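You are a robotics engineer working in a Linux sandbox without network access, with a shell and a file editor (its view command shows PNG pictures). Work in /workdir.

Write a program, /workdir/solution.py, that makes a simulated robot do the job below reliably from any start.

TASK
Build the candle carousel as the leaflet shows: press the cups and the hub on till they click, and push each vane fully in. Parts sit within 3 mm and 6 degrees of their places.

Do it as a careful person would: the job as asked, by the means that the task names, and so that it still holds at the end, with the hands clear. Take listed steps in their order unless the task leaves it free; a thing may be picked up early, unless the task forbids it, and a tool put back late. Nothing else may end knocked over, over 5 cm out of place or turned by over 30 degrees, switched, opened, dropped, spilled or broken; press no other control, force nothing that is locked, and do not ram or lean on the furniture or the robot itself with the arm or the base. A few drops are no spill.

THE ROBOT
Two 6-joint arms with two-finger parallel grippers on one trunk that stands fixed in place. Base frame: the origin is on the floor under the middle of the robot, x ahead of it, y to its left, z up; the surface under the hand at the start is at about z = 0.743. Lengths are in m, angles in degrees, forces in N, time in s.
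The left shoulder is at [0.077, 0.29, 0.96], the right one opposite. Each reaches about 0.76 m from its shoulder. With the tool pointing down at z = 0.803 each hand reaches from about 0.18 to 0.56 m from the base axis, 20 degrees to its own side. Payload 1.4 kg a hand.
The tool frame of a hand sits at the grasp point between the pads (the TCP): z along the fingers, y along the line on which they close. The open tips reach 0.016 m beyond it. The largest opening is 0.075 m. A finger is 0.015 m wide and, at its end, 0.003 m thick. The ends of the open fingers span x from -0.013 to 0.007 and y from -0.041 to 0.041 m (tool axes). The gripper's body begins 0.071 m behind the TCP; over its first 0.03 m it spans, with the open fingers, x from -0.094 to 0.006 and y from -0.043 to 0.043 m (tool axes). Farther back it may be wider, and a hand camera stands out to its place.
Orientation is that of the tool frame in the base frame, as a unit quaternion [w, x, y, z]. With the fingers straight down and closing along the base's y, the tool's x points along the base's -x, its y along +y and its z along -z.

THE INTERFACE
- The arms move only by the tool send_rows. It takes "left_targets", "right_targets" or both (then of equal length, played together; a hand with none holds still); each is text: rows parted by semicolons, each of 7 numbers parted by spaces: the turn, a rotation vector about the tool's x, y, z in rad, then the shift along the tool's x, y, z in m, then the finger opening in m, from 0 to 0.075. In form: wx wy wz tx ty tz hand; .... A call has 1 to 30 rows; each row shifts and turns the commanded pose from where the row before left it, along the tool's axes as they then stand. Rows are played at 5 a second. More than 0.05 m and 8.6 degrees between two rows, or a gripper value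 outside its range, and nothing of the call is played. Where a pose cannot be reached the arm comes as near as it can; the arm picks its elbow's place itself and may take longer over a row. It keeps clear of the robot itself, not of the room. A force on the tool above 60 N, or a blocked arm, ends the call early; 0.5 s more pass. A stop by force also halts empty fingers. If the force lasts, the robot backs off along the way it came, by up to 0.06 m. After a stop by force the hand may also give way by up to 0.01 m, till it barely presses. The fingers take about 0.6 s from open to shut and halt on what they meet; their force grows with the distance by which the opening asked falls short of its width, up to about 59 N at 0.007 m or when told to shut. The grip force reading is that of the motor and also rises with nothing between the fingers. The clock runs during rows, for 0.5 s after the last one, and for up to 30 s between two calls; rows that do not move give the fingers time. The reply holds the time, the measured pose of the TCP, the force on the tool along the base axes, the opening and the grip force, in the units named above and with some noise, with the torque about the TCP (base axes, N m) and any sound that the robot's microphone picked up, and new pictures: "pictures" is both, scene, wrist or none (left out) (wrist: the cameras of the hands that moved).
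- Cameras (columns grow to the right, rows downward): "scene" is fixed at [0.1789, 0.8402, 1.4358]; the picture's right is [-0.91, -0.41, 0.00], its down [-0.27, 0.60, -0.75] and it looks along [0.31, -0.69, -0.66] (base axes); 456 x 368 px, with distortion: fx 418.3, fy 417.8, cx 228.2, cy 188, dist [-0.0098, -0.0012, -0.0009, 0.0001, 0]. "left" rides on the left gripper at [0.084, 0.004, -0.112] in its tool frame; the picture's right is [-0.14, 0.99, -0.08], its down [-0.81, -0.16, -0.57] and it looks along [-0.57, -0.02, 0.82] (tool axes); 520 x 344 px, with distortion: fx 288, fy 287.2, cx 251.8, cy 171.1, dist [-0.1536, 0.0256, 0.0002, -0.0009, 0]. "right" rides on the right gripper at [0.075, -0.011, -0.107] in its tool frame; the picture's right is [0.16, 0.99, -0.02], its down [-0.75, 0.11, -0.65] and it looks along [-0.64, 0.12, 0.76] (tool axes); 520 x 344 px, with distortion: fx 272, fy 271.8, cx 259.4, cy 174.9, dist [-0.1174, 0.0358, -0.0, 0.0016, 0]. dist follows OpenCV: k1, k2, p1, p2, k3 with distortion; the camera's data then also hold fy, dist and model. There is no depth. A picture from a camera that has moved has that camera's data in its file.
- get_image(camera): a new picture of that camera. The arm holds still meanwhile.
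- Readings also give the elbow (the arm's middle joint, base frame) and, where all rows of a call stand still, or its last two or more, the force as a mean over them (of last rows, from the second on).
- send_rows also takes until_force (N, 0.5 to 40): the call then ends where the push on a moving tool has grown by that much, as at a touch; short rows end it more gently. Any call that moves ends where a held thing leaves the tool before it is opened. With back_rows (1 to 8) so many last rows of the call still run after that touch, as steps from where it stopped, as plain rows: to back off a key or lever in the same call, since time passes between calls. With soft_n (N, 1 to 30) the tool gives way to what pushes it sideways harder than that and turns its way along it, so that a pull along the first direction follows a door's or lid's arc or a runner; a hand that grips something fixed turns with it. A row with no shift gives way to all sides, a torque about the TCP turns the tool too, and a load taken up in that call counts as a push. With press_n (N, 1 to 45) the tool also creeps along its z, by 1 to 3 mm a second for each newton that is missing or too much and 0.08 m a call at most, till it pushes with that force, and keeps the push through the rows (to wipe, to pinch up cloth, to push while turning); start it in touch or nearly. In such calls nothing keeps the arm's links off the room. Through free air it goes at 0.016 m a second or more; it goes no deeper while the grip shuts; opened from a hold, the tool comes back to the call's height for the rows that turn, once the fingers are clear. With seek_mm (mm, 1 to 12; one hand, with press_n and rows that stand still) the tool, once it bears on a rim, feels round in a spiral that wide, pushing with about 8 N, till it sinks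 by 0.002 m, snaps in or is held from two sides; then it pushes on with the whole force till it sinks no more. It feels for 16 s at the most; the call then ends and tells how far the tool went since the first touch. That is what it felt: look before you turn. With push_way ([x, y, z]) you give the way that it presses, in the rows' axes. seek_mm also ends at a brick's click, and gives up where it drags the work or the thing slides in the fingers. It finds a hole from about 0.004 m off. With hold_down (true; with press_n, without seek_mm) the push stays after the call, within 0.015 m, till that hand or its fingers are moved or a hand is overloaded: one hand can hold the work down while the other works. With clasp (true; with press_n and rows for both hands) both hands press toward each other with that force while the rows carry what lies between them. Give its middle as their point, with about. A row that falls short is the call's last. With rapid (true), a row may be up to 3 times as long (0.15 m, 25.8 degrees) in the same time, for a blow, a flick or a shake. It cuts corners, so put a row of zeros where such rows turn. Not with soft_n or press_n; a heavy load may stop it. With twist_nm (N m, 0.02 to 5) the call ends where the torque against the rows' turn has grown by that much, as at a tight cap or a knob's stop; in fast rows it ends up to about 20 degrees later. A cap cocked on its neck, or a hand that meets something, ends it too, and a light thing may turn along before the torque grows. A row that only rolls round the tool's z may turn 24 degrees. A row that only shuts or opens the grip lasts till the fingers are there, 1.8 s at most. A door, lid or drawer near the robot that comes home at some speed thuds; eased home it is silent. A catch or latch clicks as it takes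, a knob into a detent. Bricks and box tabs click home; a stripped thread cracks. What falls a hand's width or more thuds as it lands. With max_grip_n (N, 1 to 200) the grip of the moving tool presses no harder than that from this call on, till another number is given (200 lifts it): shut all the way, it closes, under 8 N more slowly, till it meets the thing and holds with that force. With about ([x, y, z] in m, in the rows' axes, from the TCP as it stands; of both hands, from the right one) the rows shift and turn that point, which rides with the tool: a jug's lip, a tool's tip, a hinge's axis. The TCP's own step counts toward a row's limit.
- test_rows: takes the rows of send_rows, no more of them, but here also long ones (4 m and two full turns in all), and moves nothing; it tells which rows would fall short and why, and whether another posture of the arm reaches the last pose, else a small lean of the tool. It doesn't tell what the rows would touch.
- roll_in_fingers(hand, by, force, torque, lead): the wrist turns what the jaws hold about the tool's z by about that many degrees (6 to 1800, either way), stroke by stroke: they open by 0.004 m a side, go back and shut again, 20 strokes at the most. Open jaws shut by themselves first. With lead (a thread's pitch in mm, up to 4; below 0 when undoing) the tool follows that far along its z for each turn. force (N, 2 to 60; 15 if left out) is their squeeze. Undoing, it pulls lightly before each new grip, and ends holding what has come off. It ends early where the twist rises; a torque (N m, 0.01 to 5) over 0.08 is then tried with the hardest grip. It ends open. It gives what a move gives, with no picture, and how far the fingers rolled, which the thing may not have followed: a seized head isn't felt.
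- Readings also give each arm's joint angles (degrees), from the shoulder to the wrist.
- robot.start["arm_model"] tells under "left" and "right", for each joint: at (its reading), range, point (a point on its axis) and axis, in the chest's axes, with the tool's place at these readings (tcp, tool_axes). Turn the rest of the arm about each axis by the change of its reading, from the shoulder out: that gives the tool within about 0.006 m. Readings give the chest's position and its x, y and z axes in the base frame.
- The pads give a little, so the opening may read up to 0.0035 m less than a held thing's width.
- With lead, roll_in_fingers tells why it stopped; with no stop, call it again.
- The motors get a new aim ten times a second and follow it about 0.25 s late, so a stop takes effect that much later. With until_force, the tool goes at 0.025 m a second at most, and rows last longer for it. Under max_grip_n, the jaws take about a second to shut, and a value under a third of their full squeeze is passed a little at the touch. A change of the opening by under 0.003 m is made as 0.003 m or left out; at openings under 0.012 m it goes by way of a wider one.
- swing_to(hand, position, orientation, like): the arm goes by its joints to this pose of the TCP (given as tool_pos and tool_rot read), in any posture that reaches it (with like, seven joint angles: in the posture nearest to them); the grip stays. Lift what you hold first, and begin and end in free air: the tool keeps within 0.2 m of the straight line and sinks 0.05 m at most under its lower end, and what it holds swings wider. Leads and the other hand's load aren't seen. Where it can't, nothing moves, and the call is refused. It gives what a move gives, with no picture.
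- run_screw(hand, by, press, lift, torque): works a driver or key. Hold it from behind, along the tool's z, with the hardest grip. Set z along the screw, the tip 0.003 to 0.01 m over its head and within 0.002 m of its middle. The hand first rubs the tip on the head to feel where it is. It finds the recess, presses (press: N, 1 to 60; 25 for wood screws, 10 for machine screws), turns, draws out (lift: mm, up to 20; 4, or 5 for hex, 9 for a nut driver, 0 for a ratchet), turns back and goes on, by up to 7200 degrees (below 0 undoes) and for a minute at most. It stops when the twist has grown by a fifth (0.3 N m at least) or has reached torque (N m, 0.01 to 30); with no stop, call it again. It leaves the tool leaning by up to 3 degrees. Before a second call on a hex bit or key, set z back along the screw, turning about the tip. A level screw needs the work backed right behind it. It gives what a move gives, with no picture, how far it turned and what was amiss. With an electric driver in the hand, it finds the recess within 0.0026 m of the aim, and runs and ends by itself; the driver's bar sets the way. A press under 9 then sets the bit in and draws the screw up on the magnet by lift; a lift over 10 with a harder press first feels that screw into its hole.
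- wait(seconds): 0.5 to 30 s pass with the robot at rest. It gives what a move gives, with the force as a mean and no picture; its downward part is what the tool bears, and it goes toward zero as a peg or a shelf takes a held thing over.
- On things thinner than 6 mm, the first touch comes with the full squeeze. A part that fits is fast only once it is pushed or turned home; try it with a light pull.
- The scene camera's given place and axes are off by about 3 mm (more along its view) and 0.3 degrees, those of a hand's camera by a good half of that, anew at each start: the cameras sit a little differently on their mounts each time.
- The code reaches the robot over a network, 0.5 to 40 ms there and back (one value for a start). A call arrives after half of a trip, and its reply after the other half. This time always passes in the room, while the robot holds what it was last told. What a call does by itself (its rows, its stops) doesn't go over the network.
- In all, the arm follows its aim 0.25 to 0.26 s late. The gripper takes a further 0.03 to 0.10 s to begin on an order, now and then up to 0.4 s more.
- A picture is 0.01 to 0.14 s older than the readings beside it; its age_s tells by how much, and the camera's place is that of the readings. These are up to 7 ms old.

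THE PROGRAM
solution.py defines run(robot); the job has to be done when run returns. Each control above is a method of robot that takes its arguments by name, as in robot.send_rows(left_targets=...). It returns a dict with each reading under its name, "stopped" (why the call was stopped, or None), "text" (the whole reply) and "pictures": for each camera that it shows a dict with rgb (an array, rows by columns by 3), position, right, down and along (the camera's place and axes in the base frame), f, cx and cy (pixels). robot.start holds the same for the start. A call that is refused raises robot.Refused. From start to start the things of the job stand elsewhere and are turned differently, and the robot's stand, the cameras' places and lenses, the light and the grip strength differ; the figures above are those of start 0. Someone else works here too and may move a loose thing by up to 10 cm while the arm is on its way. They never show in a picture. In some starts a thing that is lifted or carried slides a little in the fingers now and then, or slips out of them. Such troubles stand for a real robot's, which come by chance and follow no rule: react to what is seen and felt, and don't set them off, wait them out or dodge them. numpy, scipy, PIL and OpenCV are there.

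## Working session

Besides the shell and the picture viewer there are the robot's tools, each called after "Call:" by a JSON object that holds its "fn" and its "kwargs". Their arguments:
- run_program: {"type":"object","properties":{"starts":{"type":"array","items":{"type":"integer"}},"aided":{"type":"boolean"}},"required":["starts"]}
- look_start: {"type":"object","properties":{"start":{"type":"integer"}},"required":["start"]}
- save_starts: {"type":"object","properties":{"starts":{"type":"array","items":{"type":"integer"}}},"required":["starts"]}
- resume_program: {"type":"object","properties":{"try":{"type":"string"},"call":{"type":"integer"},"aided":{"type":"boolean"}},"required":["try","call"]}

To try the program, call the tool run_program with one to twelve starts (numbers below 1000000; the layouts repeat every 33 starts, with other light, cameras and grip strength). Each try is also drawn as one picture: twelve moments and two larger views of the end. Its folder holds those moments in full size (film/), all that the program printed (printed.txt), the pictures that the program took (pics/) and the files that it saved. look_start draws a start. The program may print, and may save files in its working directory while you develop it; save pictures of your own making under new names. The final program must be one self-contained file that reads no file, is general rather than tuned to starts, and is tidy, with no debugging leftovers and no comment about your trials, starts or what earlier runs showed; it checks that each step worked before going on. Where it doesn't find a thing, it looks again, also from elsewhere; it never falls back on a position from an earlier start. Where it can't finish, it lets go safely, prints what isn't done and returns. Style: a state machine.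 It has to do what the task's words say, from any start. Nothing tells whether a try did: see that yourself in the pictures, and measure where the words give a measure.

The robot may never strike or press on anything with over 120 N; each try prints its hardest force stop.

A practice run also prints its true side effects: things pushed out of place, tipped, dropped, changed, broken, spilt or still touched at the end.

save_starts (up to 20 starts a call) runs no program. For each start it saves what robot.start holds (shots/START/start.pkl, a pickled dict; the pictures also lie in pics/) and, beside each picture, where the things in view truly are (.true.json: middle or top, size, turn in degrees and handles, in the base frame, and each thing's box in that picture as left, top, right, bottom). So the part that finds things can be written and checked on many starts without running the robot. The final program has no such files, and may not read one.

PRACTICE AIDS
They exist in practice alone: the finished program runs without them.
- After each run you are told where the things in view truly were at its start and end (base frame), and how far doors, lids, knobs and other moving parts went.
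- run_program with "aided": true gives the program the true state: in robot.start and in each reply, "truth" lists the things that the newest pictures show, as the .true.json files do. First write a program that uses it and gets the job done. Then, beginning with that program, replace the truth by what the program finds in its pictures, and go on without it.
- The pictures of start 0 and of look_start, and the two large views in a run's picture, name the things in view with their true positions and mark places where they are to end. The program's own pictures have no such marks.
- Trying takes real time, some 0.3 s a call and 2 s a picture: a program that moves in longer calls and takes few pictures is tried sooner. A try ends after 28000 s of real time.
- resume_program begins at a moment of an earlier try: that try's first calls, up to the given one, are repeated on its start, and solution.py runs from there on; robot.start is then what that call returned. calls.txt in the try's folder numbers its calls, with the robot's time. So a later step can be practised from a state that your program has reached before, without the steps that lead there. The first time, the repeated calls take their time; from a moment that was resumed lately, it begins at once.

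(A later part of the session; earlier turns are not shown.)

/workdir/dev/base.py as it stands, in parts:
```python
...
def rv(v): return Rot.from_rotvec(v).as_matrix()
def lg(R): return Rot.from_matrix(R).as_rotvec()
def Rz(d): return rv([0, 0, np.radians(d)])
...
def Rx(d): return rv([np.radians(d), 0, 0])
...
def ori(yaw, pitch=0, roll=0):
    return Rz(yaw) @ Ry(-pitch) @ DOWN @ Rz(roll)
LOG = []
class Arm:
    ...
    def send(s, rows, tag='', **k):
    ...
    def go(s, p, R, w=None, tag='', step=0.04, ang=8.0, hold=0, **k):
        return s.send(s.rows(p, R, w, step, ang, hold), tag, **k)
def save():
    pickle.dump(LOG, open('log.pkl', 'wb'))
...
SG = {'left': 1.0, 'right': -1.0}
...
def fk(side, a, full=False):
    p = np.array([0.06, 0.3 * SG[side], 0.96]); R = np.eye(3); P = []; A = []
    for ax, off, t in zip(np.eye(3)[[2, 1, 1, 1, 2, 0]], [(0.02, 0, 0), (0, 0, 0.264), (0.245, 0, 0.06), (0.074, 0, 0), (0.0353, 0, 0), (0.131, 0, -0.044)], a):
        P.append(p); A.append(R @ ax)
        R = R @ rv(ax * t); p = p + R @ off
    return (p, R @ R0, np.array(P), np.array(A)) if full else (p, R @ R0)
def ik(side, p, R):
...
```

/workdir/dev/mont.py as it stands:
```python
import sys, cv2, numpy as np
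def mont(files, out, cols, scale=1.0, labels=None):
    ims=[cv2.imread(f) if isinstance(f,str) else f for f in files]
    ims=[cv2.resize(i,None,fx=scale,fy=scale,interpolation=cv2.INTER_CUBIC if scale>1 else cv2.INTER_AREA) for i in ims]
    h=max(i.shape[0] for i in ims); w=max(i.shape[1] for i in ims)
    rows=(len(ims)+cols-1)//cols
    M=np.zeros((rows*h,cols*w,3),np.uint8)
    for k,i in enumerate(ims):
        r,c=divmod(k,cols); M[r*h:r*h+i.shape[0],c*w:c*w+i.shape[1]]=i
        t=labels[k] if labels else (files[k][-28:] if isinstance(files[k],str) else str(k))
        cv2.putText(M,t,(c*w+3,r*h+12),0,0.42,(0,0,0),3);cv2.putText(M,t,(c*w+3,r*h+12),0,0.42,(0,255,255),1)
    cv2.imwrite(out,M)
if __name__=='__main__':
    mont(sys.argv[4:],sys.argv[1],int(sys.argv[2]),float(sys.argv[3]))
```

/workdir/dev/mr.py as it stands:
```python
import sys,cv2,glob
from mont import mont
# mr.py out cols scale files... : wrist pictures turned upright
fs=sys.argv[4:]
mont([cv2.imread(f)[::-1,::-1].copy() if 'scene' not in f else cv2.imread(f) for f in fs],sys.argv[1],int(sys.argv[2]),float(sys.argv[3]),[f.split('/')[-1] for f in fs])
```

View /workdir/tmp/a.png

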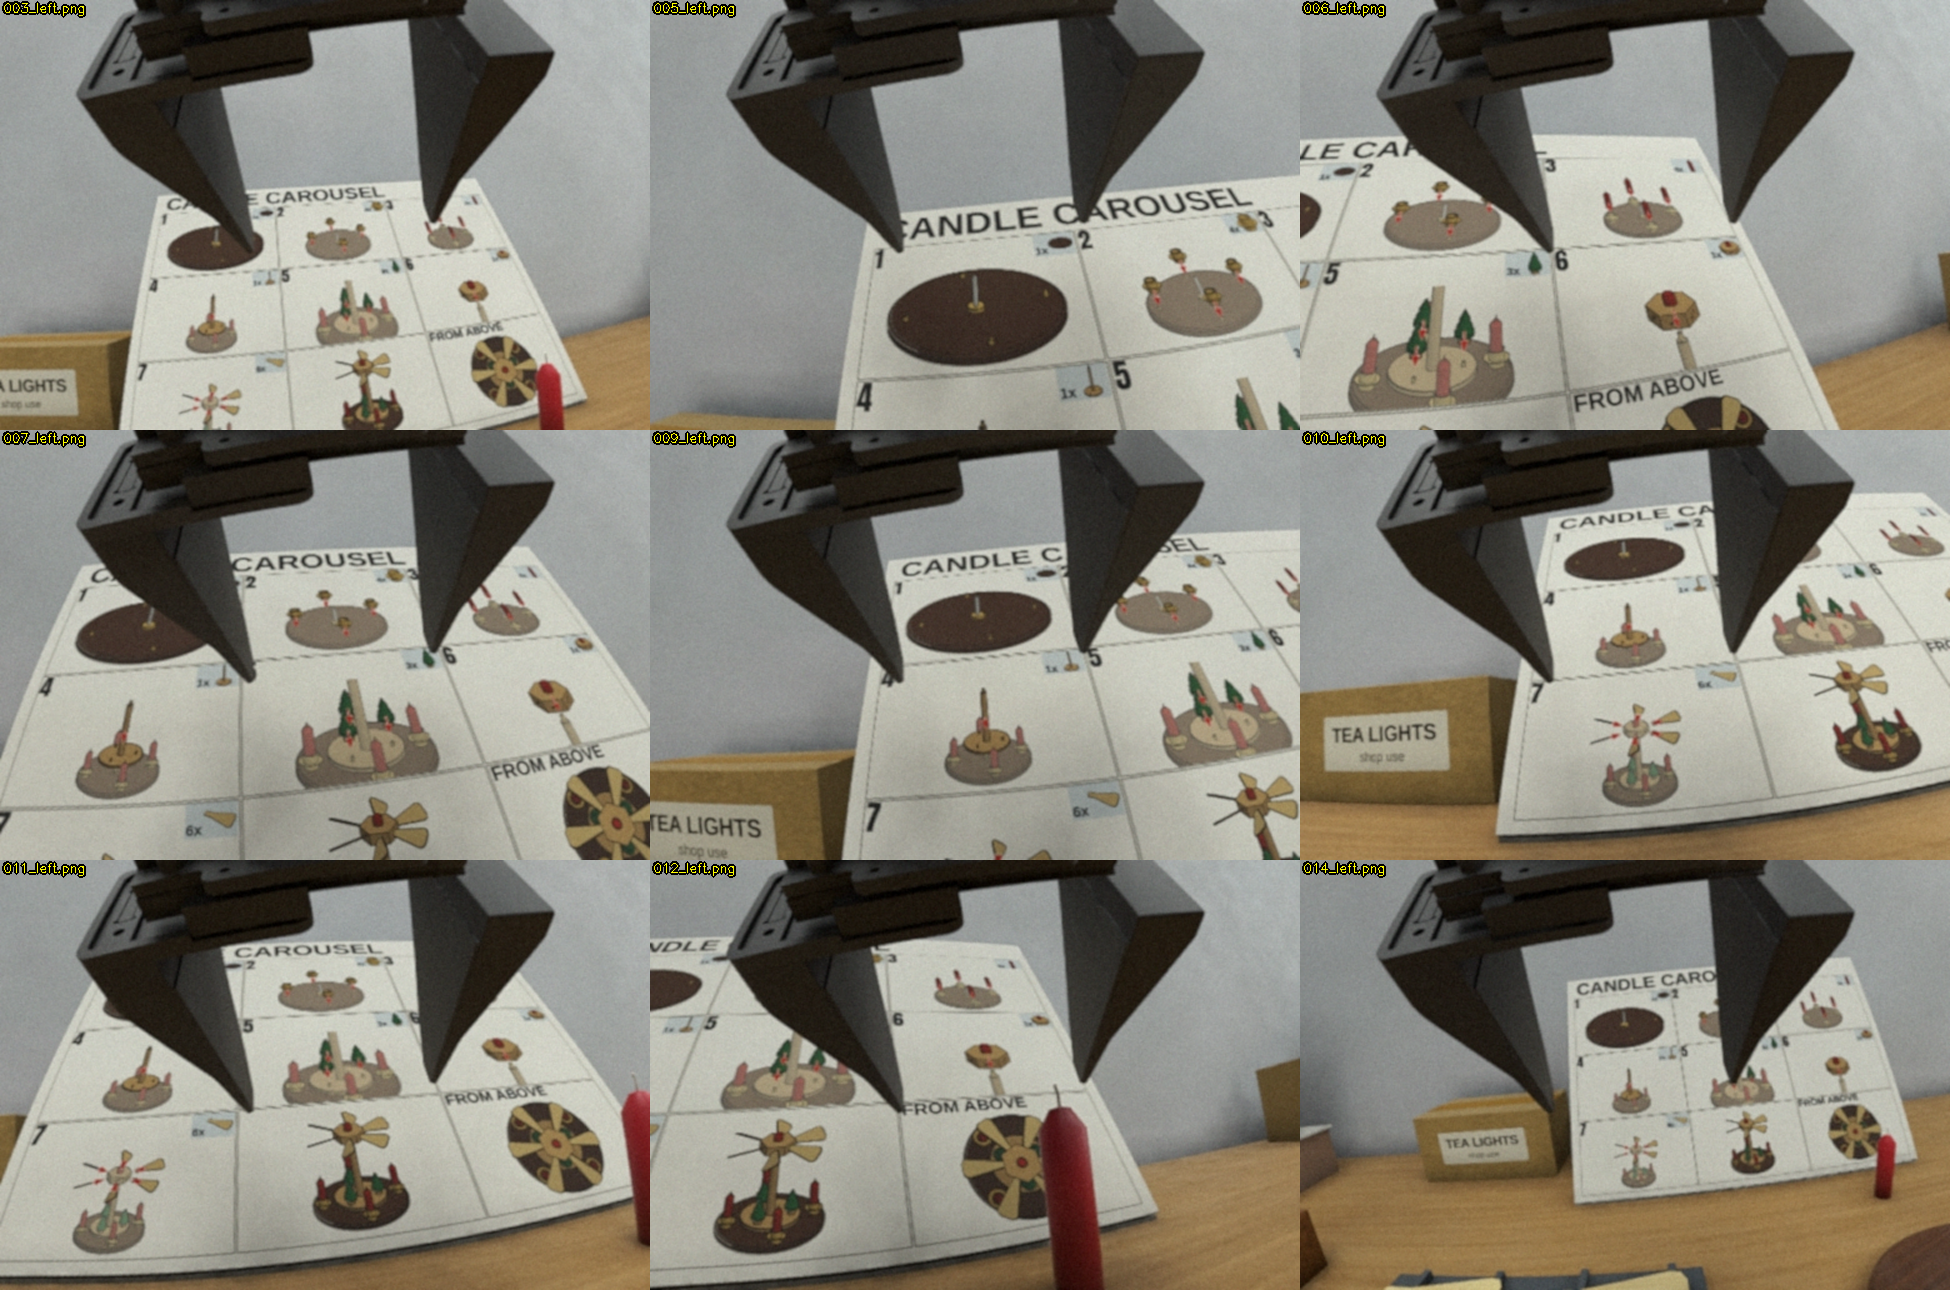

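View /workdir/tmp/b.png

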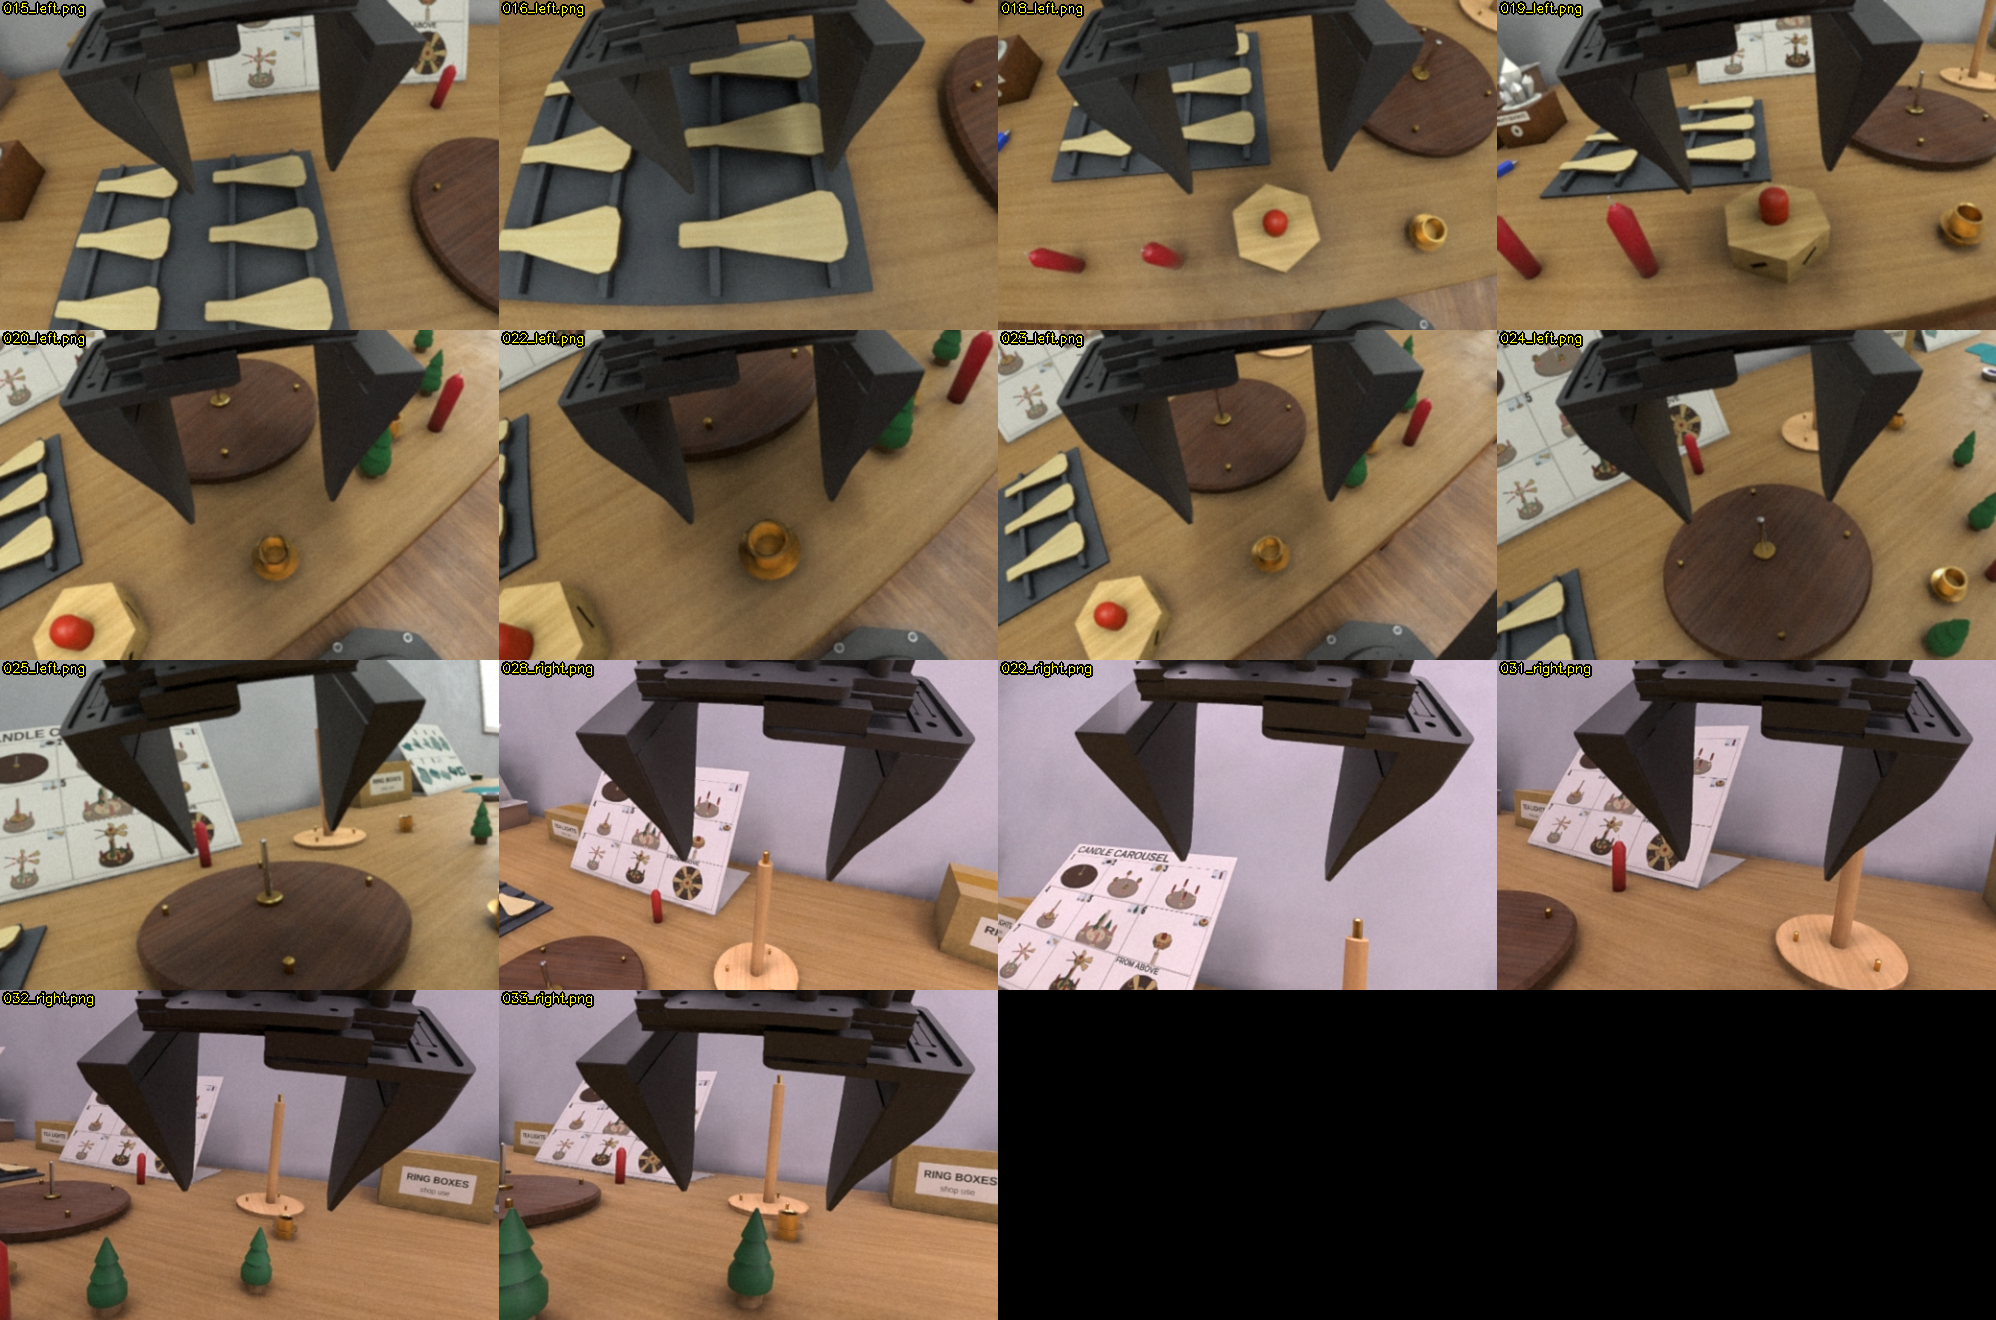

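```bash
cd /workdir
cat > dev/e3.py <<'E'
def run(robot):
    L, Rr = Arm(robot, 'left'), Arm(robot, 'right')
    Rr.go([0.33, -0.25, 1.0], ori(0, 30))
    L.go([0.36, 0.2, 1.0], ori(0, 30))
    Rr.go([0.36, -0.1, 1.12], ori(70, 70), pictures='wrist', hold=2)
    for w in (0.05, 0.03, 0.017, 0.0):
        Rr.go(Rr.cp, Rr.cR, w=w, pictures='wrist', hold=3)
    for p, R, w in [([0.36, 0.1, 0.98], ori(-20, 20), 0.075), ([0.36, 0.1, 0.98], ori(-20, 20), 0.0), ([0.36, 0.02, 1.0], ori(-20, 20), 0.0), ([0.42, 0.2, 0.9], ori(-20, 20), 0.0),
                    ([0.38, 0.05, 0.97], ori(-20, 10, -90), 0.0), ([0.38, 0.05, 0.97], ori(-20, 10, -90), 0.075), ([0.40, 0.1, 0.97], ori(-20, 10, 90), 0.075), ([0.40, 0.1, 0.97], ori(-20, 10, 90), 0.0),
                    ([0.43, 0.22, 0.89], ori(-20, 10, 90), 0.075), ([0.42, 0.03, 1.0], ori(-50, 60, 0), 0.075), ([0.42, 0.03, 1.0], ori(-50, 60, 90), 0.03)]:
        L.go(p, R, w=w, hold=4)
        r = robot.get_image(camera='right'); LOG.append(('img', 'right', None, None, r))
    L.go([0.42, 0.2, 1.1], ori(0, 70, 0))
    for w in (0.075, 0.05, 0.03, 0.017, 0.0):
        L.go(L.cp, L.cR, w=w, pictures='wrist', hold=3)
    save()
E
cat dev/base.py dev/e3.py > solution.py; ls runs/005_start0/pics | head -12
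python3 - <<'E'
import json,numpy as np
for s in range(33):
    T=json.load(open(f'/workdir/shots/{s}/pics/000_scene.true.json'))['things']
    v=[t for t in T if t['name']=='fan vane']; f=T[0]['centre']; sp=T[1]['centre']
    print(s,'vane yaw',v[0]['yaw'],'r',sorted(round(np.hypot(t['centre'][0]-.06,t['centre'][1]-.3),2).item() for t in v),'foot L %.2f R %.2f'%(np.hypot(f[0]-.06,f[1]-.3),np.hypot(f[0]-.06,f[1]+.3)),'spin %.2f'%np.hypot(sp[0]-.06,sp[1]+.3), 'small max %.2f min %.2f'%tuple(fn(np.hypot(t['centre'][0]-.06,abs(t['centre'][1])-.3) for t in T if t['name'] in('red candle','little fir','candle cup')) for fn in (max,min)))
E
```

```text
000_left.json
000_left.png
000_right.json
000_right.png
000_scene.json
000_scene.png
003_left.json
003_left.png
005_left.json
005_left.png
006_left.json
006_left.png
0 vane yaw -91.0 r [0.37, 0.41, 0.44, 0.47, 0.5, 0.53] foot L 0.48 R 0.57 spin 0.60 small max 0.65 min 0.25
1 vane yaw -87.0 r [0.44, 0.44, 0.5, 0.51, 0.57, 0.57] foot L 0.56 R 0.61 spin 0.56 small max 0.41 min 0.26
2 vane yaw -74.0 r [0.4, 0.44, 0.46, 0.5, 0.52, 0.55] foot L 0.57 R 0.56 spin 0.65 small max 0.52 min 0.27
3 vane yaw -90.0 r [0.42, 0.43, 0.48, 0.5, 0.55, 0.56] foot L 0.52 R 0.49 spin 0.42 small max 0.60 min 0.27
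4 vane yaw -86.0 r [0.43, 0.45, 0.5, 0.52, 0.57, 0.58] foot L 0.48 R 0.61 spin 0.58 small max 0.64 min 0.30
5 vane yaw -103.0 r [0.5, 0.56, 0.56, 0.61, 0.62, 0.66] foot L 0.67 R 0.69 spin 0.60 small max 0.54 min 0.32
6 vane yaw -104.0 r [0.5, 0.51, 0.57, 0.58, 0.63, 0.64] foot L 0.67 R 0.54 spin 0.66 small max 0.47 min 0.33
7 vane yaw -81.0 r [0.39, 0.42, 0.45, 0.48, 0.51, 0.54] foot L 0.50 R 0.52 spin 0.47 small max 0.61 min 0.29
8 vane yaw -79.0 r [0.37, 0.37, 0.43, 0.43, 0.49, 0.5] foot L 0.46 R 0.51 spin 0.46 small max 0.62 min 0.19
9 vane yaw -90.0 r [0.39, 0.41, 0.45, 0.47, 0.51, 0.53] foot L 0.48 R 0.47 spin 0.47 small max 0.43 min 0.17
10 vane yaw -77.0 r [0.44, 0.44, 0.51, 0.51, 0.57, 0.58] foot L 0.46 R 0.57 spin 0.62 small max 0.52 min 0.26
11 vane yaw -94.0 r [0.46, 0.47, 0.52, 0.53, 0.58, 0.59] foot L 0.53 R 0.51 spin 0.52 small max 0.61 min 0.25
12 vane yaw -89.0 r [0.48, 0.49, 0.55, 0.56, 0.62, 0.63] foot L 0.61 R 0.55 spin 0.67 small max 0.56 min 0.33
13 vane yaw -81.0 r [0.5, 0.52, 0.56, 0.58, 0.63, 0.64] foot L 0.51 R 0.55 spin 0.59 small max 0.71 min 0.33
14 vane yaw -87.0 r [0.45, 0.47, 0.52, 0.53, 0.59, 0.6] foot L 0.65 R 0.59 spin 0.63 small max 0.74 min 0.34
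15 vane yaw -88.0 r [0.4, 0.43, 0.47, 0.49, 0.53, 0.55] foot L 0.55 R 0.51 spin 0.60 small max 0.67 min 0.25
16 vane yaw -88.0 r [0.39, 0.4, 0.45, 0.47, 0.52, 0.53] foot L 0.52 R 0.57 spin 0.46 small max 0.44 min 0.22
17 vane yaw -92.0 r [0.46, 0.46, 0.52, 0.52, 0.58, 0.58] foot L 0.51 R 0.51 spin 0.59 small max 0.68 min 0.25
18 vane yaw -92.0 r [0.41, 0.42, 0.47, 0.48, 0.54, 0.55] foot L 0.51 R 0.52 spin 0.54 small max 0.64 min 0.32
19 vane yaw -88.0 r [0.38, 0.4, 0.44, 0.46, 0.5, 0.52] foot L 0.51 R 0.44 spin 0.52 small max 0.38 min 0.21
20 vane yaw -94.0 r [0.5, 0.52, 0.57, 0.58, 0.63, 0.65] foot L 0.62 R 0.54 spin 0.61 small max 0.53 min 0.30
21 vane yaw -82.0 r [0.37, 0.38, 0.43, 0.45, 0.5, 0.51] foot L 0.46 R 0.48 spin 0.54 small max 0.61 min 0.24
22 vane yaw -108.0 r [0.41, 0.47, 0.47, 0.53, 0.53, 0.58] foot L 0.49 R 0.51 spin 0.52 small max 0.57 min 0.26
23 vane yaw -82.0 r [0.49, 0.51, 0.55, 0.56, 0.61, 0.62] foot L 0.56 R 0.59 spin 0.57 small max 0.74 min 0.31
24 vane yaw -80.0 r [0.42, 0.43, 0.48, 0.49, 0.54, 0.55] foot L 0.48 R 0.54 spin 0.52 small max 0.61 min 0.30
25 vane yaw -96.0 r [0.52, 0.52, 0.58, 0.58, 0.64, 0.64] foot L 0.67 R 0.62 spin 0.59 small max 0.58 min 0.32
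26 vane yaw -113.0 r [0.51, 0.57, 0.57, 0.62, 0.63, 0.67] foot L 0.64 R 0.66 spin 0.67 small max 0.52 min 0.40
27 vane yaw -84.0 r [0.45, 0.47, 0.51, 0.53, 0.57, 0.59] foot L 0.50 R 0.64 spin 0.60 small max 0.46 min 0.31
28 vane yaw -80.0 r [0.4, 0.41, 0.47, 0.47, 0.53, 0.53] foot L 0.53 R 0.60 spin 0.59 small max 0.49 min 0.24
29 vane yaw -94.0 r [0.49, 0.52, 0.55, 0.58, 0.62, 0.64] foot L 0.65 R 0.53 spin 0.56 small max 0.66 min 0.33
30 vane yaw -93.0 r [0.48, 0.51, 0.54, 0.56, 0.6, 0.62] foot L 0.60 R 0.51 spin 0.49 small max 0.57 min 0.29
31 vane yaw -93.0 r [0.41, 0.41, 0.47, 0.47, 0.53, 0.53] foot L 0.49 R 0.51 spin 0.43 small max 0.40 min 0.22
32 vane yaw -87.0 r [0.5, 0.53, 0.56, 0.59, 0.62, 0.64] foot L 0.62 R 0.48 spin 0.46 small max 0.65 min 0.27
```

Call:
{"fn": "run_program", "kwargs": {"starts": [0]}}

```text
start 0: the program ran to its end; ended at 56 s after 35 calls; force stops 0; side effects: none; picture: runs/006_start0/film.png
truly, at the start (base frame, m): carousel foot middle [0.483, 0.079, 0.778], turned -70.0 degrees; carousel spindle middle [0.631, -0.128, 0.84], turned -159.0 degrees; little fir middle [0.321, 0.012, 0.772], turned 152.0 degrees; little fir middle [0.368, -0.139, 0.772], turned -95.0 degrees; little fir middle [0.44, -0.233, 0.772], turned -125.0 degrees; red candle middle [0.299, 0.369, 0.775], turned 165.0 degrees; red candle middle [0.667, 0.072, 0.775], turned 104.0 degrees; red candle middle [0.298, 0.474, 0.775], turned -37.0 degrees; red candle middle [0.322, -0.092, 0.775], turned 118.0 degrees; fan vane middle [0.433, 0.466, 0.758], turned -91.0 degrees; fan vane middle [0.499, 0.465, 0.758], turned -91.0 degrees; fan vane middle [0.565, 0.464, 0.758], turned -91.0 degrees; fan vane middle [0.43, 0.332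, 0.758], turned -91.0 degrees; fan vane middle [0.497, 0.331, 0.758], turned -91.0 degrees; fan vane middle [0.563, 0.33, 0.758], turned -91.0 degrees; candle cup middle [0.3, 0.134, 0.756], turned 66.0 degrees
truly, at the end (base frame, m): carousel foot middle [0.483, 0.079, 0.778], turned -70.0 degrees; carousel spindle middle [0.631, -0.128, 0.84], turned -159.0 degrees; little fir middle [0.321, 0.012, 0.772], turned 152.0 degrees; little fir middle [0.368, -0.139, 0.772], turned -95.0 degrees; little fir middle [0.44, -0.233, 0.772], turned -125.0 degrees; red candle middle [0.299, 0.369, 0.775], turned 165.0 degrees; red candle middle [0.667, 0.072, 0.775], turned 104.0 degrees; red candle middle [0.298, 0.474, 0.775], turned -37.0 degrees; red candle middle [0.322, -0.092, 0.775], turned 118.0 degrees; fan vane middle [0.433, 0.466, 0.758], turned -91.0 degrees; fan vane middle [0.499, 0.465, 0.758], turned -91.0 degrees; fan vane middle [0.565, 0.464, 0.758], turned -91.0 degrees; fan vane middle [0.43, 0.332, 0.758], turned -91.0 degrees; fan vane middle [0.497, 0.331, 0.758], turned -91.0 degrees; fan vane middle [0.563, 0.33, 0.758], turned -91.0 degrees; candle cup middle [0.3, 0.134, 0.756], turned 66.0 degrees
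0.36 -0.1   1.12] err [-2.1 -0.9 -2.2] rot [-0.4  0.6 -0.3] F [-0.5 -0.6 -0.5] w 0.0749 
           t=7.4 right cmd [ 0.36 -0.1   1.12] err [-1.1  0.1 -1.8] rot [-0.2  0.4 -0.1] F [ 0.4 -0.3 -0.3] w 0.0500 
           t=8.9 right cmd [ 0.36 -0.1   1.12] err [-0.9 -0.  -1.5] rot [-0.2  0.2 -0.2] F [ 0.4 -0.3  0.8] w 0.0299 
           t=10.5 right cmd [ 0.36 -0.1   1.12] err [-0.8 -0.1 -1.4] rot [-0.1  0.3 -0.1] F [ 1.9 -0.5  1.6] w 0.0169 
           t=12.0 right cmd [ 0.36 -0.1   1.12] err [-0.6 -0.1 -1.3] rot [-0.2  0.2 -0.2] F [0.7 0.3 1.1] w 0.0000 
           t=14.0 left cmd [0.36 0.1  0.98] err [-0.3  0.5  0.8] rot [-0.  -0.4  0.6] F [-1.7  2.5 -0.8] w 0.0749 
           t=16.0 left cmd [0.36 0.1  0.98] err [-0.1 -0.2  1.3] rot [ 0.2 -0.   0.3] F [ 0.  -0.6  0. ] w 0.0000 
           t=17.9 left cmd [0.36 0.02 1.  ] err [-1.2  2.2 -1.1] rot [-0.2 -0.1 -0.3] F [-1.7  2.3 -2.7] w 0.0000 
           t=20.5 left cmd [0.42 0.2  0.9 ] err [ 0.3 -0.7  1.5] rot [ 0.2 -0.6  0.2] F [ 0.7 -0.2  0.1] w 0.0000 
           t=24.3 left cmd [0.38 0.05 0.97] err [3.8 0.8 0.4] rot [ 0.2 -0.3 -0.2] F [-1.1  2.  -0.4] w 0.0000 
           t=26.3 left cmd [0.38 0.05 0.97] err [ 2.9 -0.4  0.2] rot [ 0.3 -0.1 -0. ] F [0.7 0.9 1.1] w 0.0749 
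           t=32.3 left cmd [0.4  0.1  0.97] err [ 1.3  0.1 -0.8] rot [0.2 0.2 0.3] F [ 1.8 -0.8  0.1] w 0.0749 
           t=34.3 left cmd [0.4  0.1  0.97] err [ 1.4  0.1 -0.7] rot [ 0.1  0.2 -0. ] F [ 3.  -2.   1.3] w 0.0000 
           t=36.5 left cmd [0.43 0.22 0.89] err [ 4.7 -0.2  1.9] rot [ 0.1 -0.7  0.2] F [ 0.9 -0.8  0.6] w 0.0749 
           t=39.8 left cmd [0.42 0.03 1.  ] err [ 1.5 -0.7 -0.8] rot [ 0.4  0.2 -0.1] F [1.7 0.  0.4] w 0.0749 
           t=43.6 left cmd [0.42 0.03 1.  ] err [ 0.3  0.7 -1.4] rot [0.4 0.5 0.1] F [ 1.2 -1.2  0.9] w 0.0299 
           t=47.2 left cmd [0.42 0.2  1.1 ] err [ 1.2 -2.   0.5] rot [ 0.3 -0.  -0.8] F [-1.9  0.5 -3. ] w 0.0299 
           t=48.9 left cmd [0.42 0.2  1.1 ] err [ 0.9 -1.1 -0.2] rot [ 0.3 -0.  -0.4] F [-1.   0.7 -1.4] w 0.0749 
           t=50.9 left cmd [0.42 0.2  1.1 ] err [ 1.  -0.4 -0.1] rot [ 0.4 -0.  -0.2] F [-0.5  0.8 -0.9] w 0.0500 
           t=52.5 left cmd [0.42 0.2  1.1 ] err [ 1.1 -0.3 -0.2] rot [ 0.4 -0.  -0.2] F [-0.4  0.2 -1.2] w 0.0299 
           t=54.0 left cmd [0.42 0.2  1.1 ] err [ 1.  -0.6 -0.1] rot [ 0.4 -0.  -0.3] F [-0.3 -0.4 -1.6] w 0.0169 
           t=55.5 left cmd [0.42 0.2  1.1 ] err [ 1.1 -0.3 -0.2] rot [ 0.4 -0.  -0.2] F [-0.7  0.4 -1.3] w 0.0000
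```

```bash
cd /workdir && python3 dev/mr.py tmp/b.png 4 0.96 $(ls runs/006_start0/pics/*right.png | sed -n 2,17p)
```

```text
(no output)
```

View /workdir/tmp/b.png

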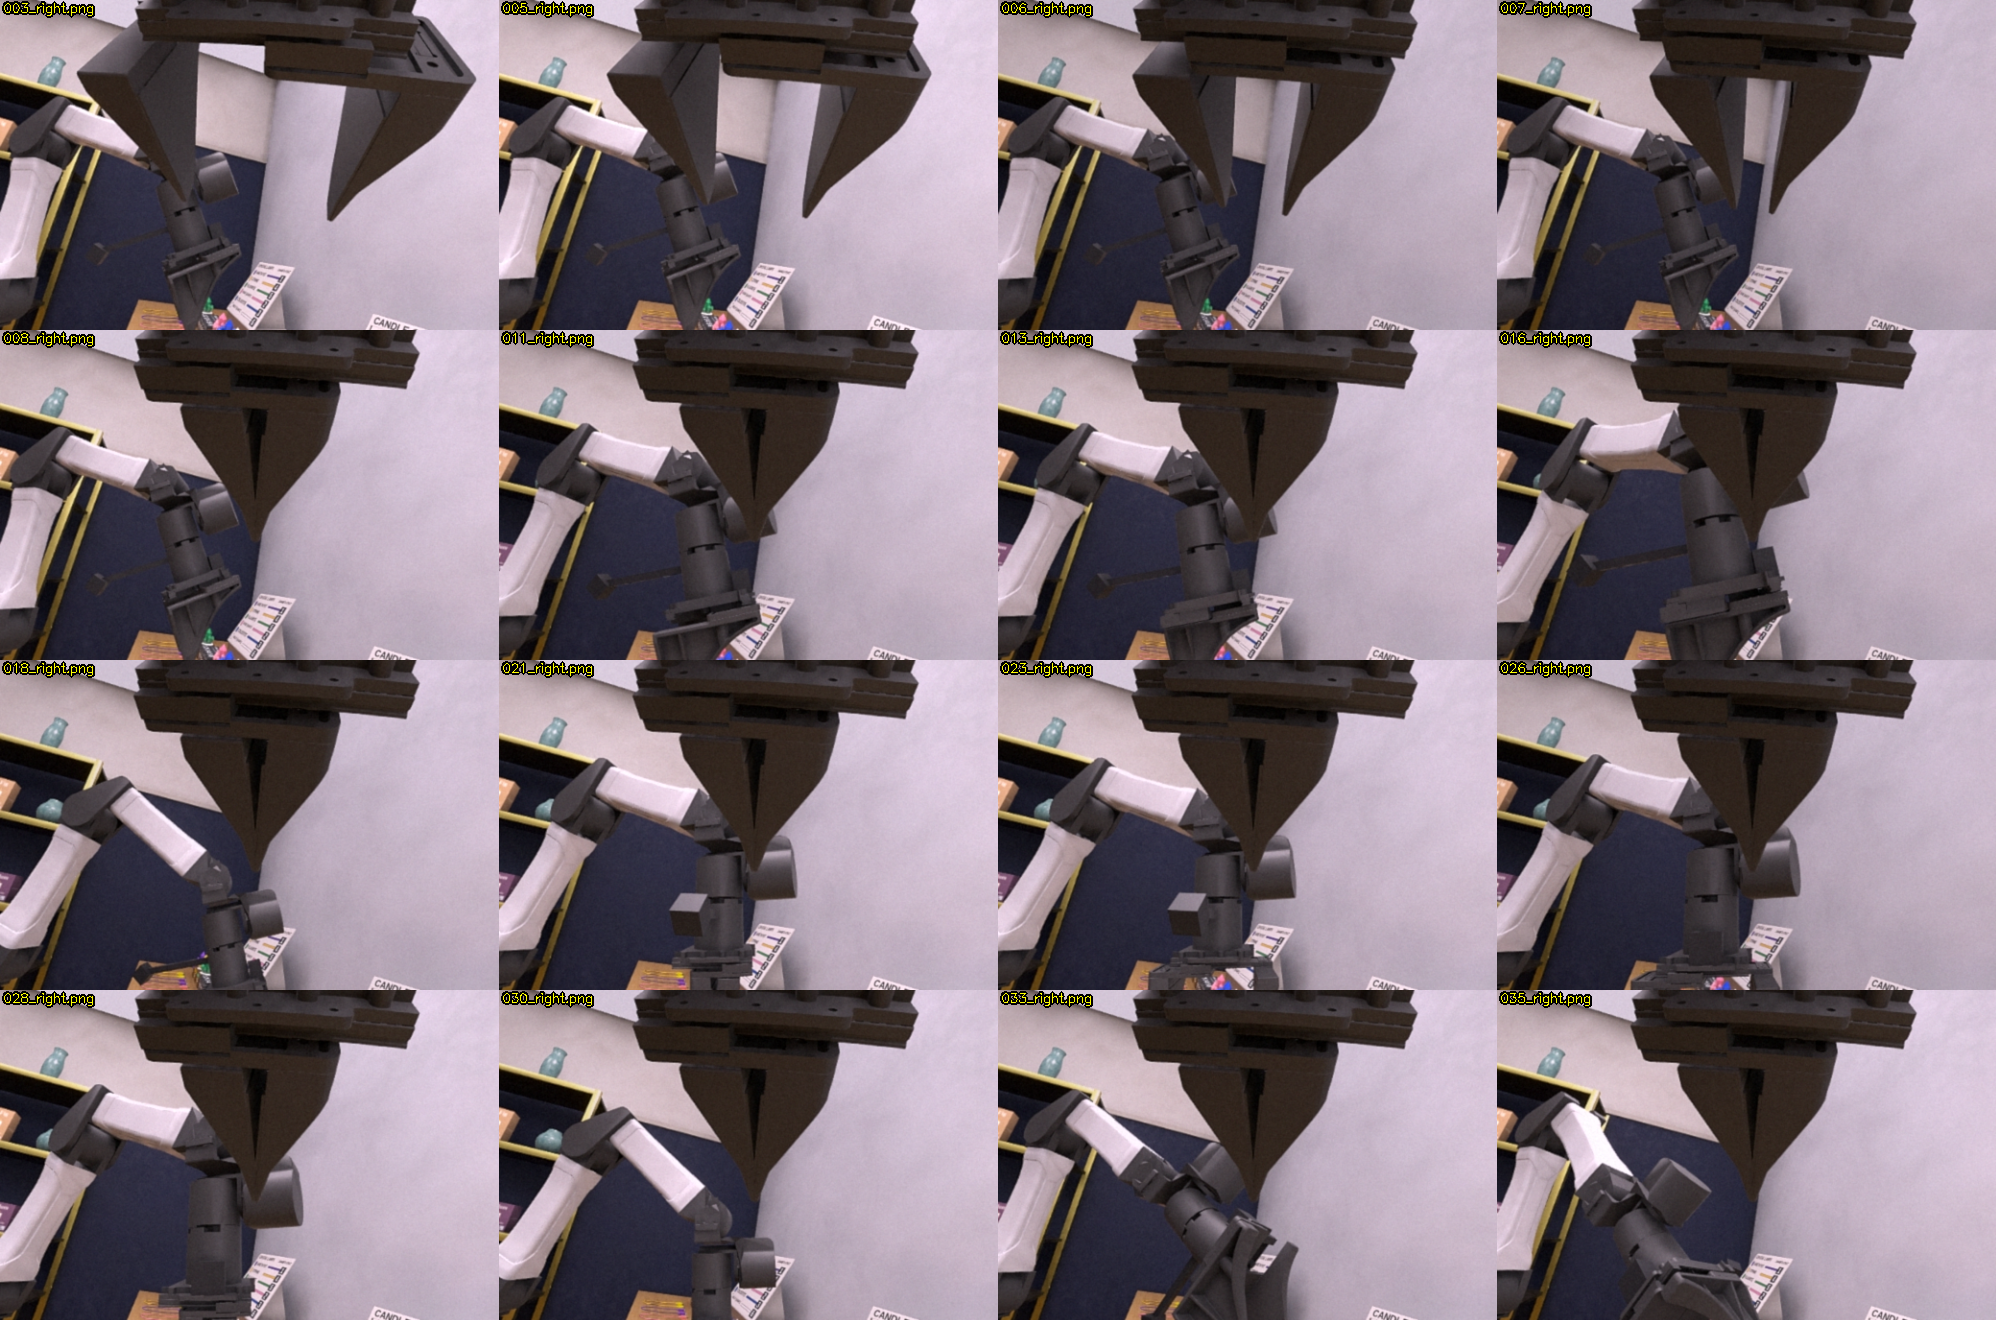

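```bash
cd /workdir && cat > dev/e4.py <<'E'
def path_ok(A, p, R):
    d = lg(A.cR.T @ R)
    return all(ik(A.side, A.cp + (np.array(p) - A.cp) * t, A.cR @ rv(d * t))[1] > 2 for t in np.linspace(0.05, 1, 20))
def jgo(A, p, R, w=None, **k):
    a0, a1 = ik(A.side, A.cp, A.cR)[0], ik(A.side, np.array(p), R)[0]
    n = int(np.ceil(np.degrees(np.abs(a1 - a0).max()) / 5)) + 1
    rows = []
    for t in np.linspace(0, 1, n + 1)[1:]:
        rows += A.rows(*fk(A.side, a0 + (a1 - a0) * t), w)
    rows += A.rows(A.cp, A.cR, hold=2)
    return A.send(rows, **k)
def jlow(A, p, R):
    a0, a1 = ik(A.side, A.cp, A.cR)[0], ik(A.side, np.array(p), R)[0]
    return [fk(A.side, a0 + (a1 - a0) * t) for t in np.linspace(0.1, 1, 12)]
def run(robot):
    import io, contextlib
    L, Rr = Arm(robot, 'left'), Arm(robot, 'right')
    LOG.append(('start', None, None, None, robot.start))
    sp = [t for t in robot.start['truth'] if 'spindle' in t['name']][0]['centre']
    ft = [t for t in robot.start['truth'] if 'foot' in t['name']][0]['centre']
    with contextlib.redirect_stdout(io.StringIO()):
      if abs(ft[0] - 0.483) < 0.001 and abs(ft[1] - 0.079) < 0.001:
        jgo(Rr, [0.33, -0.25, 1.0], ori(0, 30))
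        jgo(L, [0.36, 0.3, 1.05], ori(0, 50))
        jgo(Rr, [0.33, -0.08, 1.15], ori(45, 55))
        for p, R, w in [([0.5, 0.05, 1.12], ori(-40, 70), 0.075), ([0.5, 0.05, 1.12], ori(-40, 70), 0.0), ([0.45, 0.0, 1.1], ori(-45, 60), 0.0), ([0.45, 0.0, 1.1], ori(-45, 60, 90), 0.0), ([0.45, 0.0, 1.1], ori(-45, 60, 90), 0.075),
                        ([0.48, 0.03, 1.1], ori(-45, 60, -90), 0.075), ([0.58, -0.03, 1.08], ori(-45, 70, -90), 0.03), ([0.58, -0.03, 1.08], ori(-45, 70, 0), 0.03)]:
            jgo(L, p, R, w=w)
            r = robot.get_image(camera='right'); LOG.append(('img', 'right', None, None, r))
        jgo(L, [0.36, 0.3, 1.05], ori(0, 50)); jgo(Rr, [0.33, -0.25, 1.0], ori(0, 30))
      rng = np.random.default_rng(int(ft[0] * 1000))
      for A, B in ((L, Rr), (Rr, L)):
        g = SG[A.side]
        jgo(B, [0.3, -g * 0.45, 1.0], ori(-g * 30, 20))
        n = 0
        while n < 40:
            tgt = np.array([rng.uniform(0.33, ft[0] + 0.1), g * rng.uniform(-0.1, 0.4), 0.75])
            az = np.degrees(np.arctan2(tgt[1] - g * 0.3, tgt[0] - 0.06))
            R = Rz(az + rng.uniform(-1, 1) * rng.choice([10, 40, 90])) @ Rx(rng.uniform(-20, 20)) @ ori(0, rng.uniform(-15, 45))
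            p = tgt - R @ (np.array([0.082, 0, -0.11]) + rng.uniform(0.25, 0.45) * np.array([-0.38, 0, 0.925]))
            if ik(A.side, p, R)[1] < 5: continue
            ok = True
            for pp, RR in jlow(A, p, R):
                for q in (pp, pp + RR @ [0.085, 0, -0.11], pp + RR @ [-0.07, 0, -0.07]):
                    if q[2] < 0.86 or q[0] < 0.2 or q[0] > ft[0] + 0.1 or (np.hypot(q[0] - sp[0], q[1] - sp[1]) < 0.2 and q[2] < 0.99 and A is Rr) or q[1] * g < -0.1: ok = False
            if not ok: continue
            n += 1
            r = jgo(A, p, R, w=0.075 if n % 2 else 0.0, pictures='wrist', tag='cal')
            sp = ([t['centre'] for t in r['truth'] if 'spindle' in t['name']] + [sp])[0]
            if any('out of reach' in k for k in r): A.cp, A.cR = A.p.copy(), A.R.copy()
    save()
E
cat dev/base.py dev/e4.py > solution.py
```

```text
(no output)
```

Call:
{"fn": "run_program", "kwargs": {"starts": [0,4,7], "aided": true}}

```text
start 0: the program ran to its end; ended at 342 s after 104 calls; force stops 0; side effects: none; picture: runs/007_start0/film.png
truly, at the start (base frame, m): carousel foot middle [0.483, 0.079, 0.778], turned -70.0 degrees; carousel spindle middle [0.631, -0.128, 0.84], turned -159.0 degrees; little fir middle [0.321, 0.012, 0.772], turned 152.0 degrees; little fir middle [0.368, -0.139, 0.772], turned -95.0 degrees; little fir middle [0.44, -0.233, 0.772], turned -125.0 degrees; red candle middle [0.299, 0.369, 0.775], turned 165.0 degrees; red candle middle [0.667, 0.072, 0.775], turned 104.0 degrees; red candle middle [0.298, 0.474, 0.775], turned -37.0 degrees; red candle middle [0.322, -0.092, 0.775], turned 118.0 degrees; fan vane middle [0.433, 0.466, 0.758], turned -91.0 degrees; fan vane middle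 [0.499, 0.465, 0.758], turned -91.0 degrees; fan vane middle [0.565, 0.464, 0.758], turned -91.0 degrees; fan vane middle [0.43, 0.332, 0.758], turned -91.0 degrees; fan vane middle [0.497, 0.331, 0.758], turned -91.0 degrees; fan vane middle [0.563, 0.33, 0.758], turned -91.0 degrees; candle cup middle [0.3, 0.134, 0.756], turned 66.0 degrees
truly, at the end (base frame, m): carousel foot middle [0.483, 0.079, 0.778], turned -70.0 degrees; carousel spindle middle [0.631, -0.128, 0.84], turned -159.0 degrees; little fir middle [0.321, 0.012, 0.772], turned 152.0 degrees; little fir middle [0.368, -0.139, 0.772], turned -95.0 degrees; little fir middle [0.44, -0.233, 0.772], turned -125.0 degrees; red candle middle [0.299, 0.369, 0.775], turned 165.0 degrees; red candle middle [0.667, 0.072, 0.775], turned 104.0 degrees; red candle middle [0.298, 0.474, 0.775], turned -37.0 degrees; red candle middle [0.322, -0.092, 0.775], turned 118.0 degrees; fan vane middle [0.433, 0.466, 0.758], turned -91.0 degrees; fan vane middle [0.499, 0.465, 0.758], turned -91.0 degrees; fan vane middle [0.565, 0.464, 0.758], turned -91.0 degrees; fan vane middle [0.43, 0.332, 0.758], turned -91.0 degrees; fan vane middle [0.497, 0.331, 0.758], turned -91.0 degrees; fan vane middle [0.563, 0.33, 0.758], turned -91.0 degrees; candle cup middle [0.3, 0.134, 0.756], turned 66.0 degrees

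start 4: the program ran to its end; ended at 320 s after 84 calls; force stops 0; side effects: none; picture: runs/007_start4/film.png
truly, at the start (base frame, m): carousel foot middle [0.503, 0.125, 0.786], turned -83.0 degrees; carousel spindle middle [0.608, -0.098, 0.855], turned -84.0 degrees; little fir middle [0.368, -0.047, 0.779], turned -145.0 degrees; little fir middle [0.385, 0.45, 0.779], turned -159.0 degrees; little fir middle [0.478, -0.076, 0.779], turned -165.0 degrees; red candle middle [0.688, 0.159, 0.783], turned 13.0 degrees; red candle middle [0.35, 0.209, 0.783], turned -13.0 degrees; red candle middle [0.403, 0.616, 0.783], turned -75.0 degrees; red candle middle [0.329, 0.019, 0.783], turned 53.0 degrees; fan vane middle [0.48, 0.465, 0.762], turned -86.0 degrees; fan vane middle [0.548, 0.469, 0.762], turned -86.0 degrees; fan vane middle [0.615, 0.474, 0.762], turned -86.0 degrees; fan vane middle [0.49, 0.327, 0.762], turned -86.0 degrees; fan vane middle [0.558, 0.332, 0.762], turned -86.0 degrees; fan vane middle [0.625, 0.337, 0.762], turned -86.0 degrees; candle cup middle [0.346, 0.095, 0.761], turned 8.0 degrees
truly, at the end (base frame, m): carousel foot middle [0.503, 0.125, 0.786], turned -83.0 degrees; carousel spindle middle [0.608, -0.098, 0.855], turned -84.0 degrees; little fir middle [0.368, -0.047, 0.779], turned -145.0 degrees; little fir middle [0.385, 0.45, 0.779], turned -159.0 degrees; little fir middle [0.478, -0.076, 0.779], turned -165.0 degrees; red candle middle [0.688, 0.159, 0.783], turned 13.0 degrees; red candle middle [0.35, 0.209, 0.783], turned -13.0 degrees; red candle middle [0.403, 0.616, 0.783], turned -75.0 degrees; red candle middle [0.329, 0.019, 0.783], turned 53.0 degrees; fan vane middle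 [0.48, 0.465, 0.762], turned -86.0 degrees; fan vane middle [0.548, 0.469, 0.762], turned -86.0 degrees; fan vane middle [0.615, 0.474, 0.762], turned -86.0 degrees; fan vane middle [0.49, 0.327, 0.762], turned -86.0 degrees; fan vane middle [0.558, 0.332, 0.762], turned -86.0 degrees; fan vane middle [0.625, 0.337, 0.762], turned -86.0 degrees; candle cup middle [0.346, 0.095, 0.761], turned 8.0 degrees

start 7: the program ran to its end; ended at 280 s after 82 calls; force stops 0; side effects: none; picture: runs/007_start7/film.png
truly, at the start (base frame, m): carousel foot middle [0.471, 0.018, 0.767], turned -75.0 degrees; carousel spindle middle [0.524, -0.269, 0.829], turned -46.0 degrees; little fir middle [0.498, -0.163, 0.761], turned 50.0 degrees; little fir middle [0.378, -0.345, 0.761], turned -170.0 degrees; little fir middle [0.326, 0.527, 0.761], turned 172.0 degrees; red candle middle [0.327, -0.41, 0.764], turned -50.0 degrees; red candle middle [0.388, 0.47, 0.764], turned -146.0 degrees; red candle middle [0.607, -0.053, 0.764], turned 76.0 degrees; red candle middle [0.646, 0.476, 0.764], turned -123.0 degrees; fan vane middle [0.452, 0.338, 0.748], turned -81.0 degrees; fan vane middle [0.51, 0.347, 0.748], turned -81.0 degrees; fan vane middle [0.568, 0.356, 0.748], turned -81.0 degrees; fan vane middle [0.473, 0.205, 0.748], turned -81.0 degrees; fan vane middle [0.531, 0.214, 0.748], turned -81.0 degrees; fan vane middle [0.59, 0.224, 0.748], turned -81.0 degrees; candle cup middle [0.329, -0.027, 0.745], turned -27.0 degrees
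truly, at the end (base frame, m): carousel foot middle [0.471, 0.018, 0.767], turned -75.0 degrees; carousel spindle middle [0.524, -0.269, 0.829], turned -46.0 degrees; little fir middle [0.498, -0.163, 0.761], turned 50.0 degrees; little fir middle [0.378, -0.345, 0.761], turned -170.0 degrees; little fir middle [0.326, 0.527, 0.761], turned 172.0 degrees; red candle middle [0.327, -0.41, 0.764], turned -50.0 degrees; red candle middle [0.388, 0.47, 0.764], turned -146.0 degrees; red candle middle [0.607, -0.053, 0.764], turned 76.0 degrees; red candle middle [0.646, 0.476, 0.764], turned -123.0 degrees; fan vane middle [0.452, 0.338, 0.748], turned -81.0 degrees; fan vane middle [0.51, 0.347, 0.748], turned -81.0 degrees; fan vane middle [0.568, 0.356, 0.748], turned -81.0 degrees; fan vane middle [0.473, 0.205, 0.748], turned -81.0 degrees; fan vane middle [0.531, 0.214, 0.748], turned -81.0 degrees; fan vane middle [0.59, 0.224, 0.748], turned -81.0 degrees; candle cup middle [0.217, -0.313, 0.745], turned 142.0 degrees
```

```bash
cd /workdir; python3 dev/mr.py tmp/b.png 3 1.25 $(ls runs/007_start0/pics/*right.png | sed -n 2,9p)
```

```text
(no output)
```

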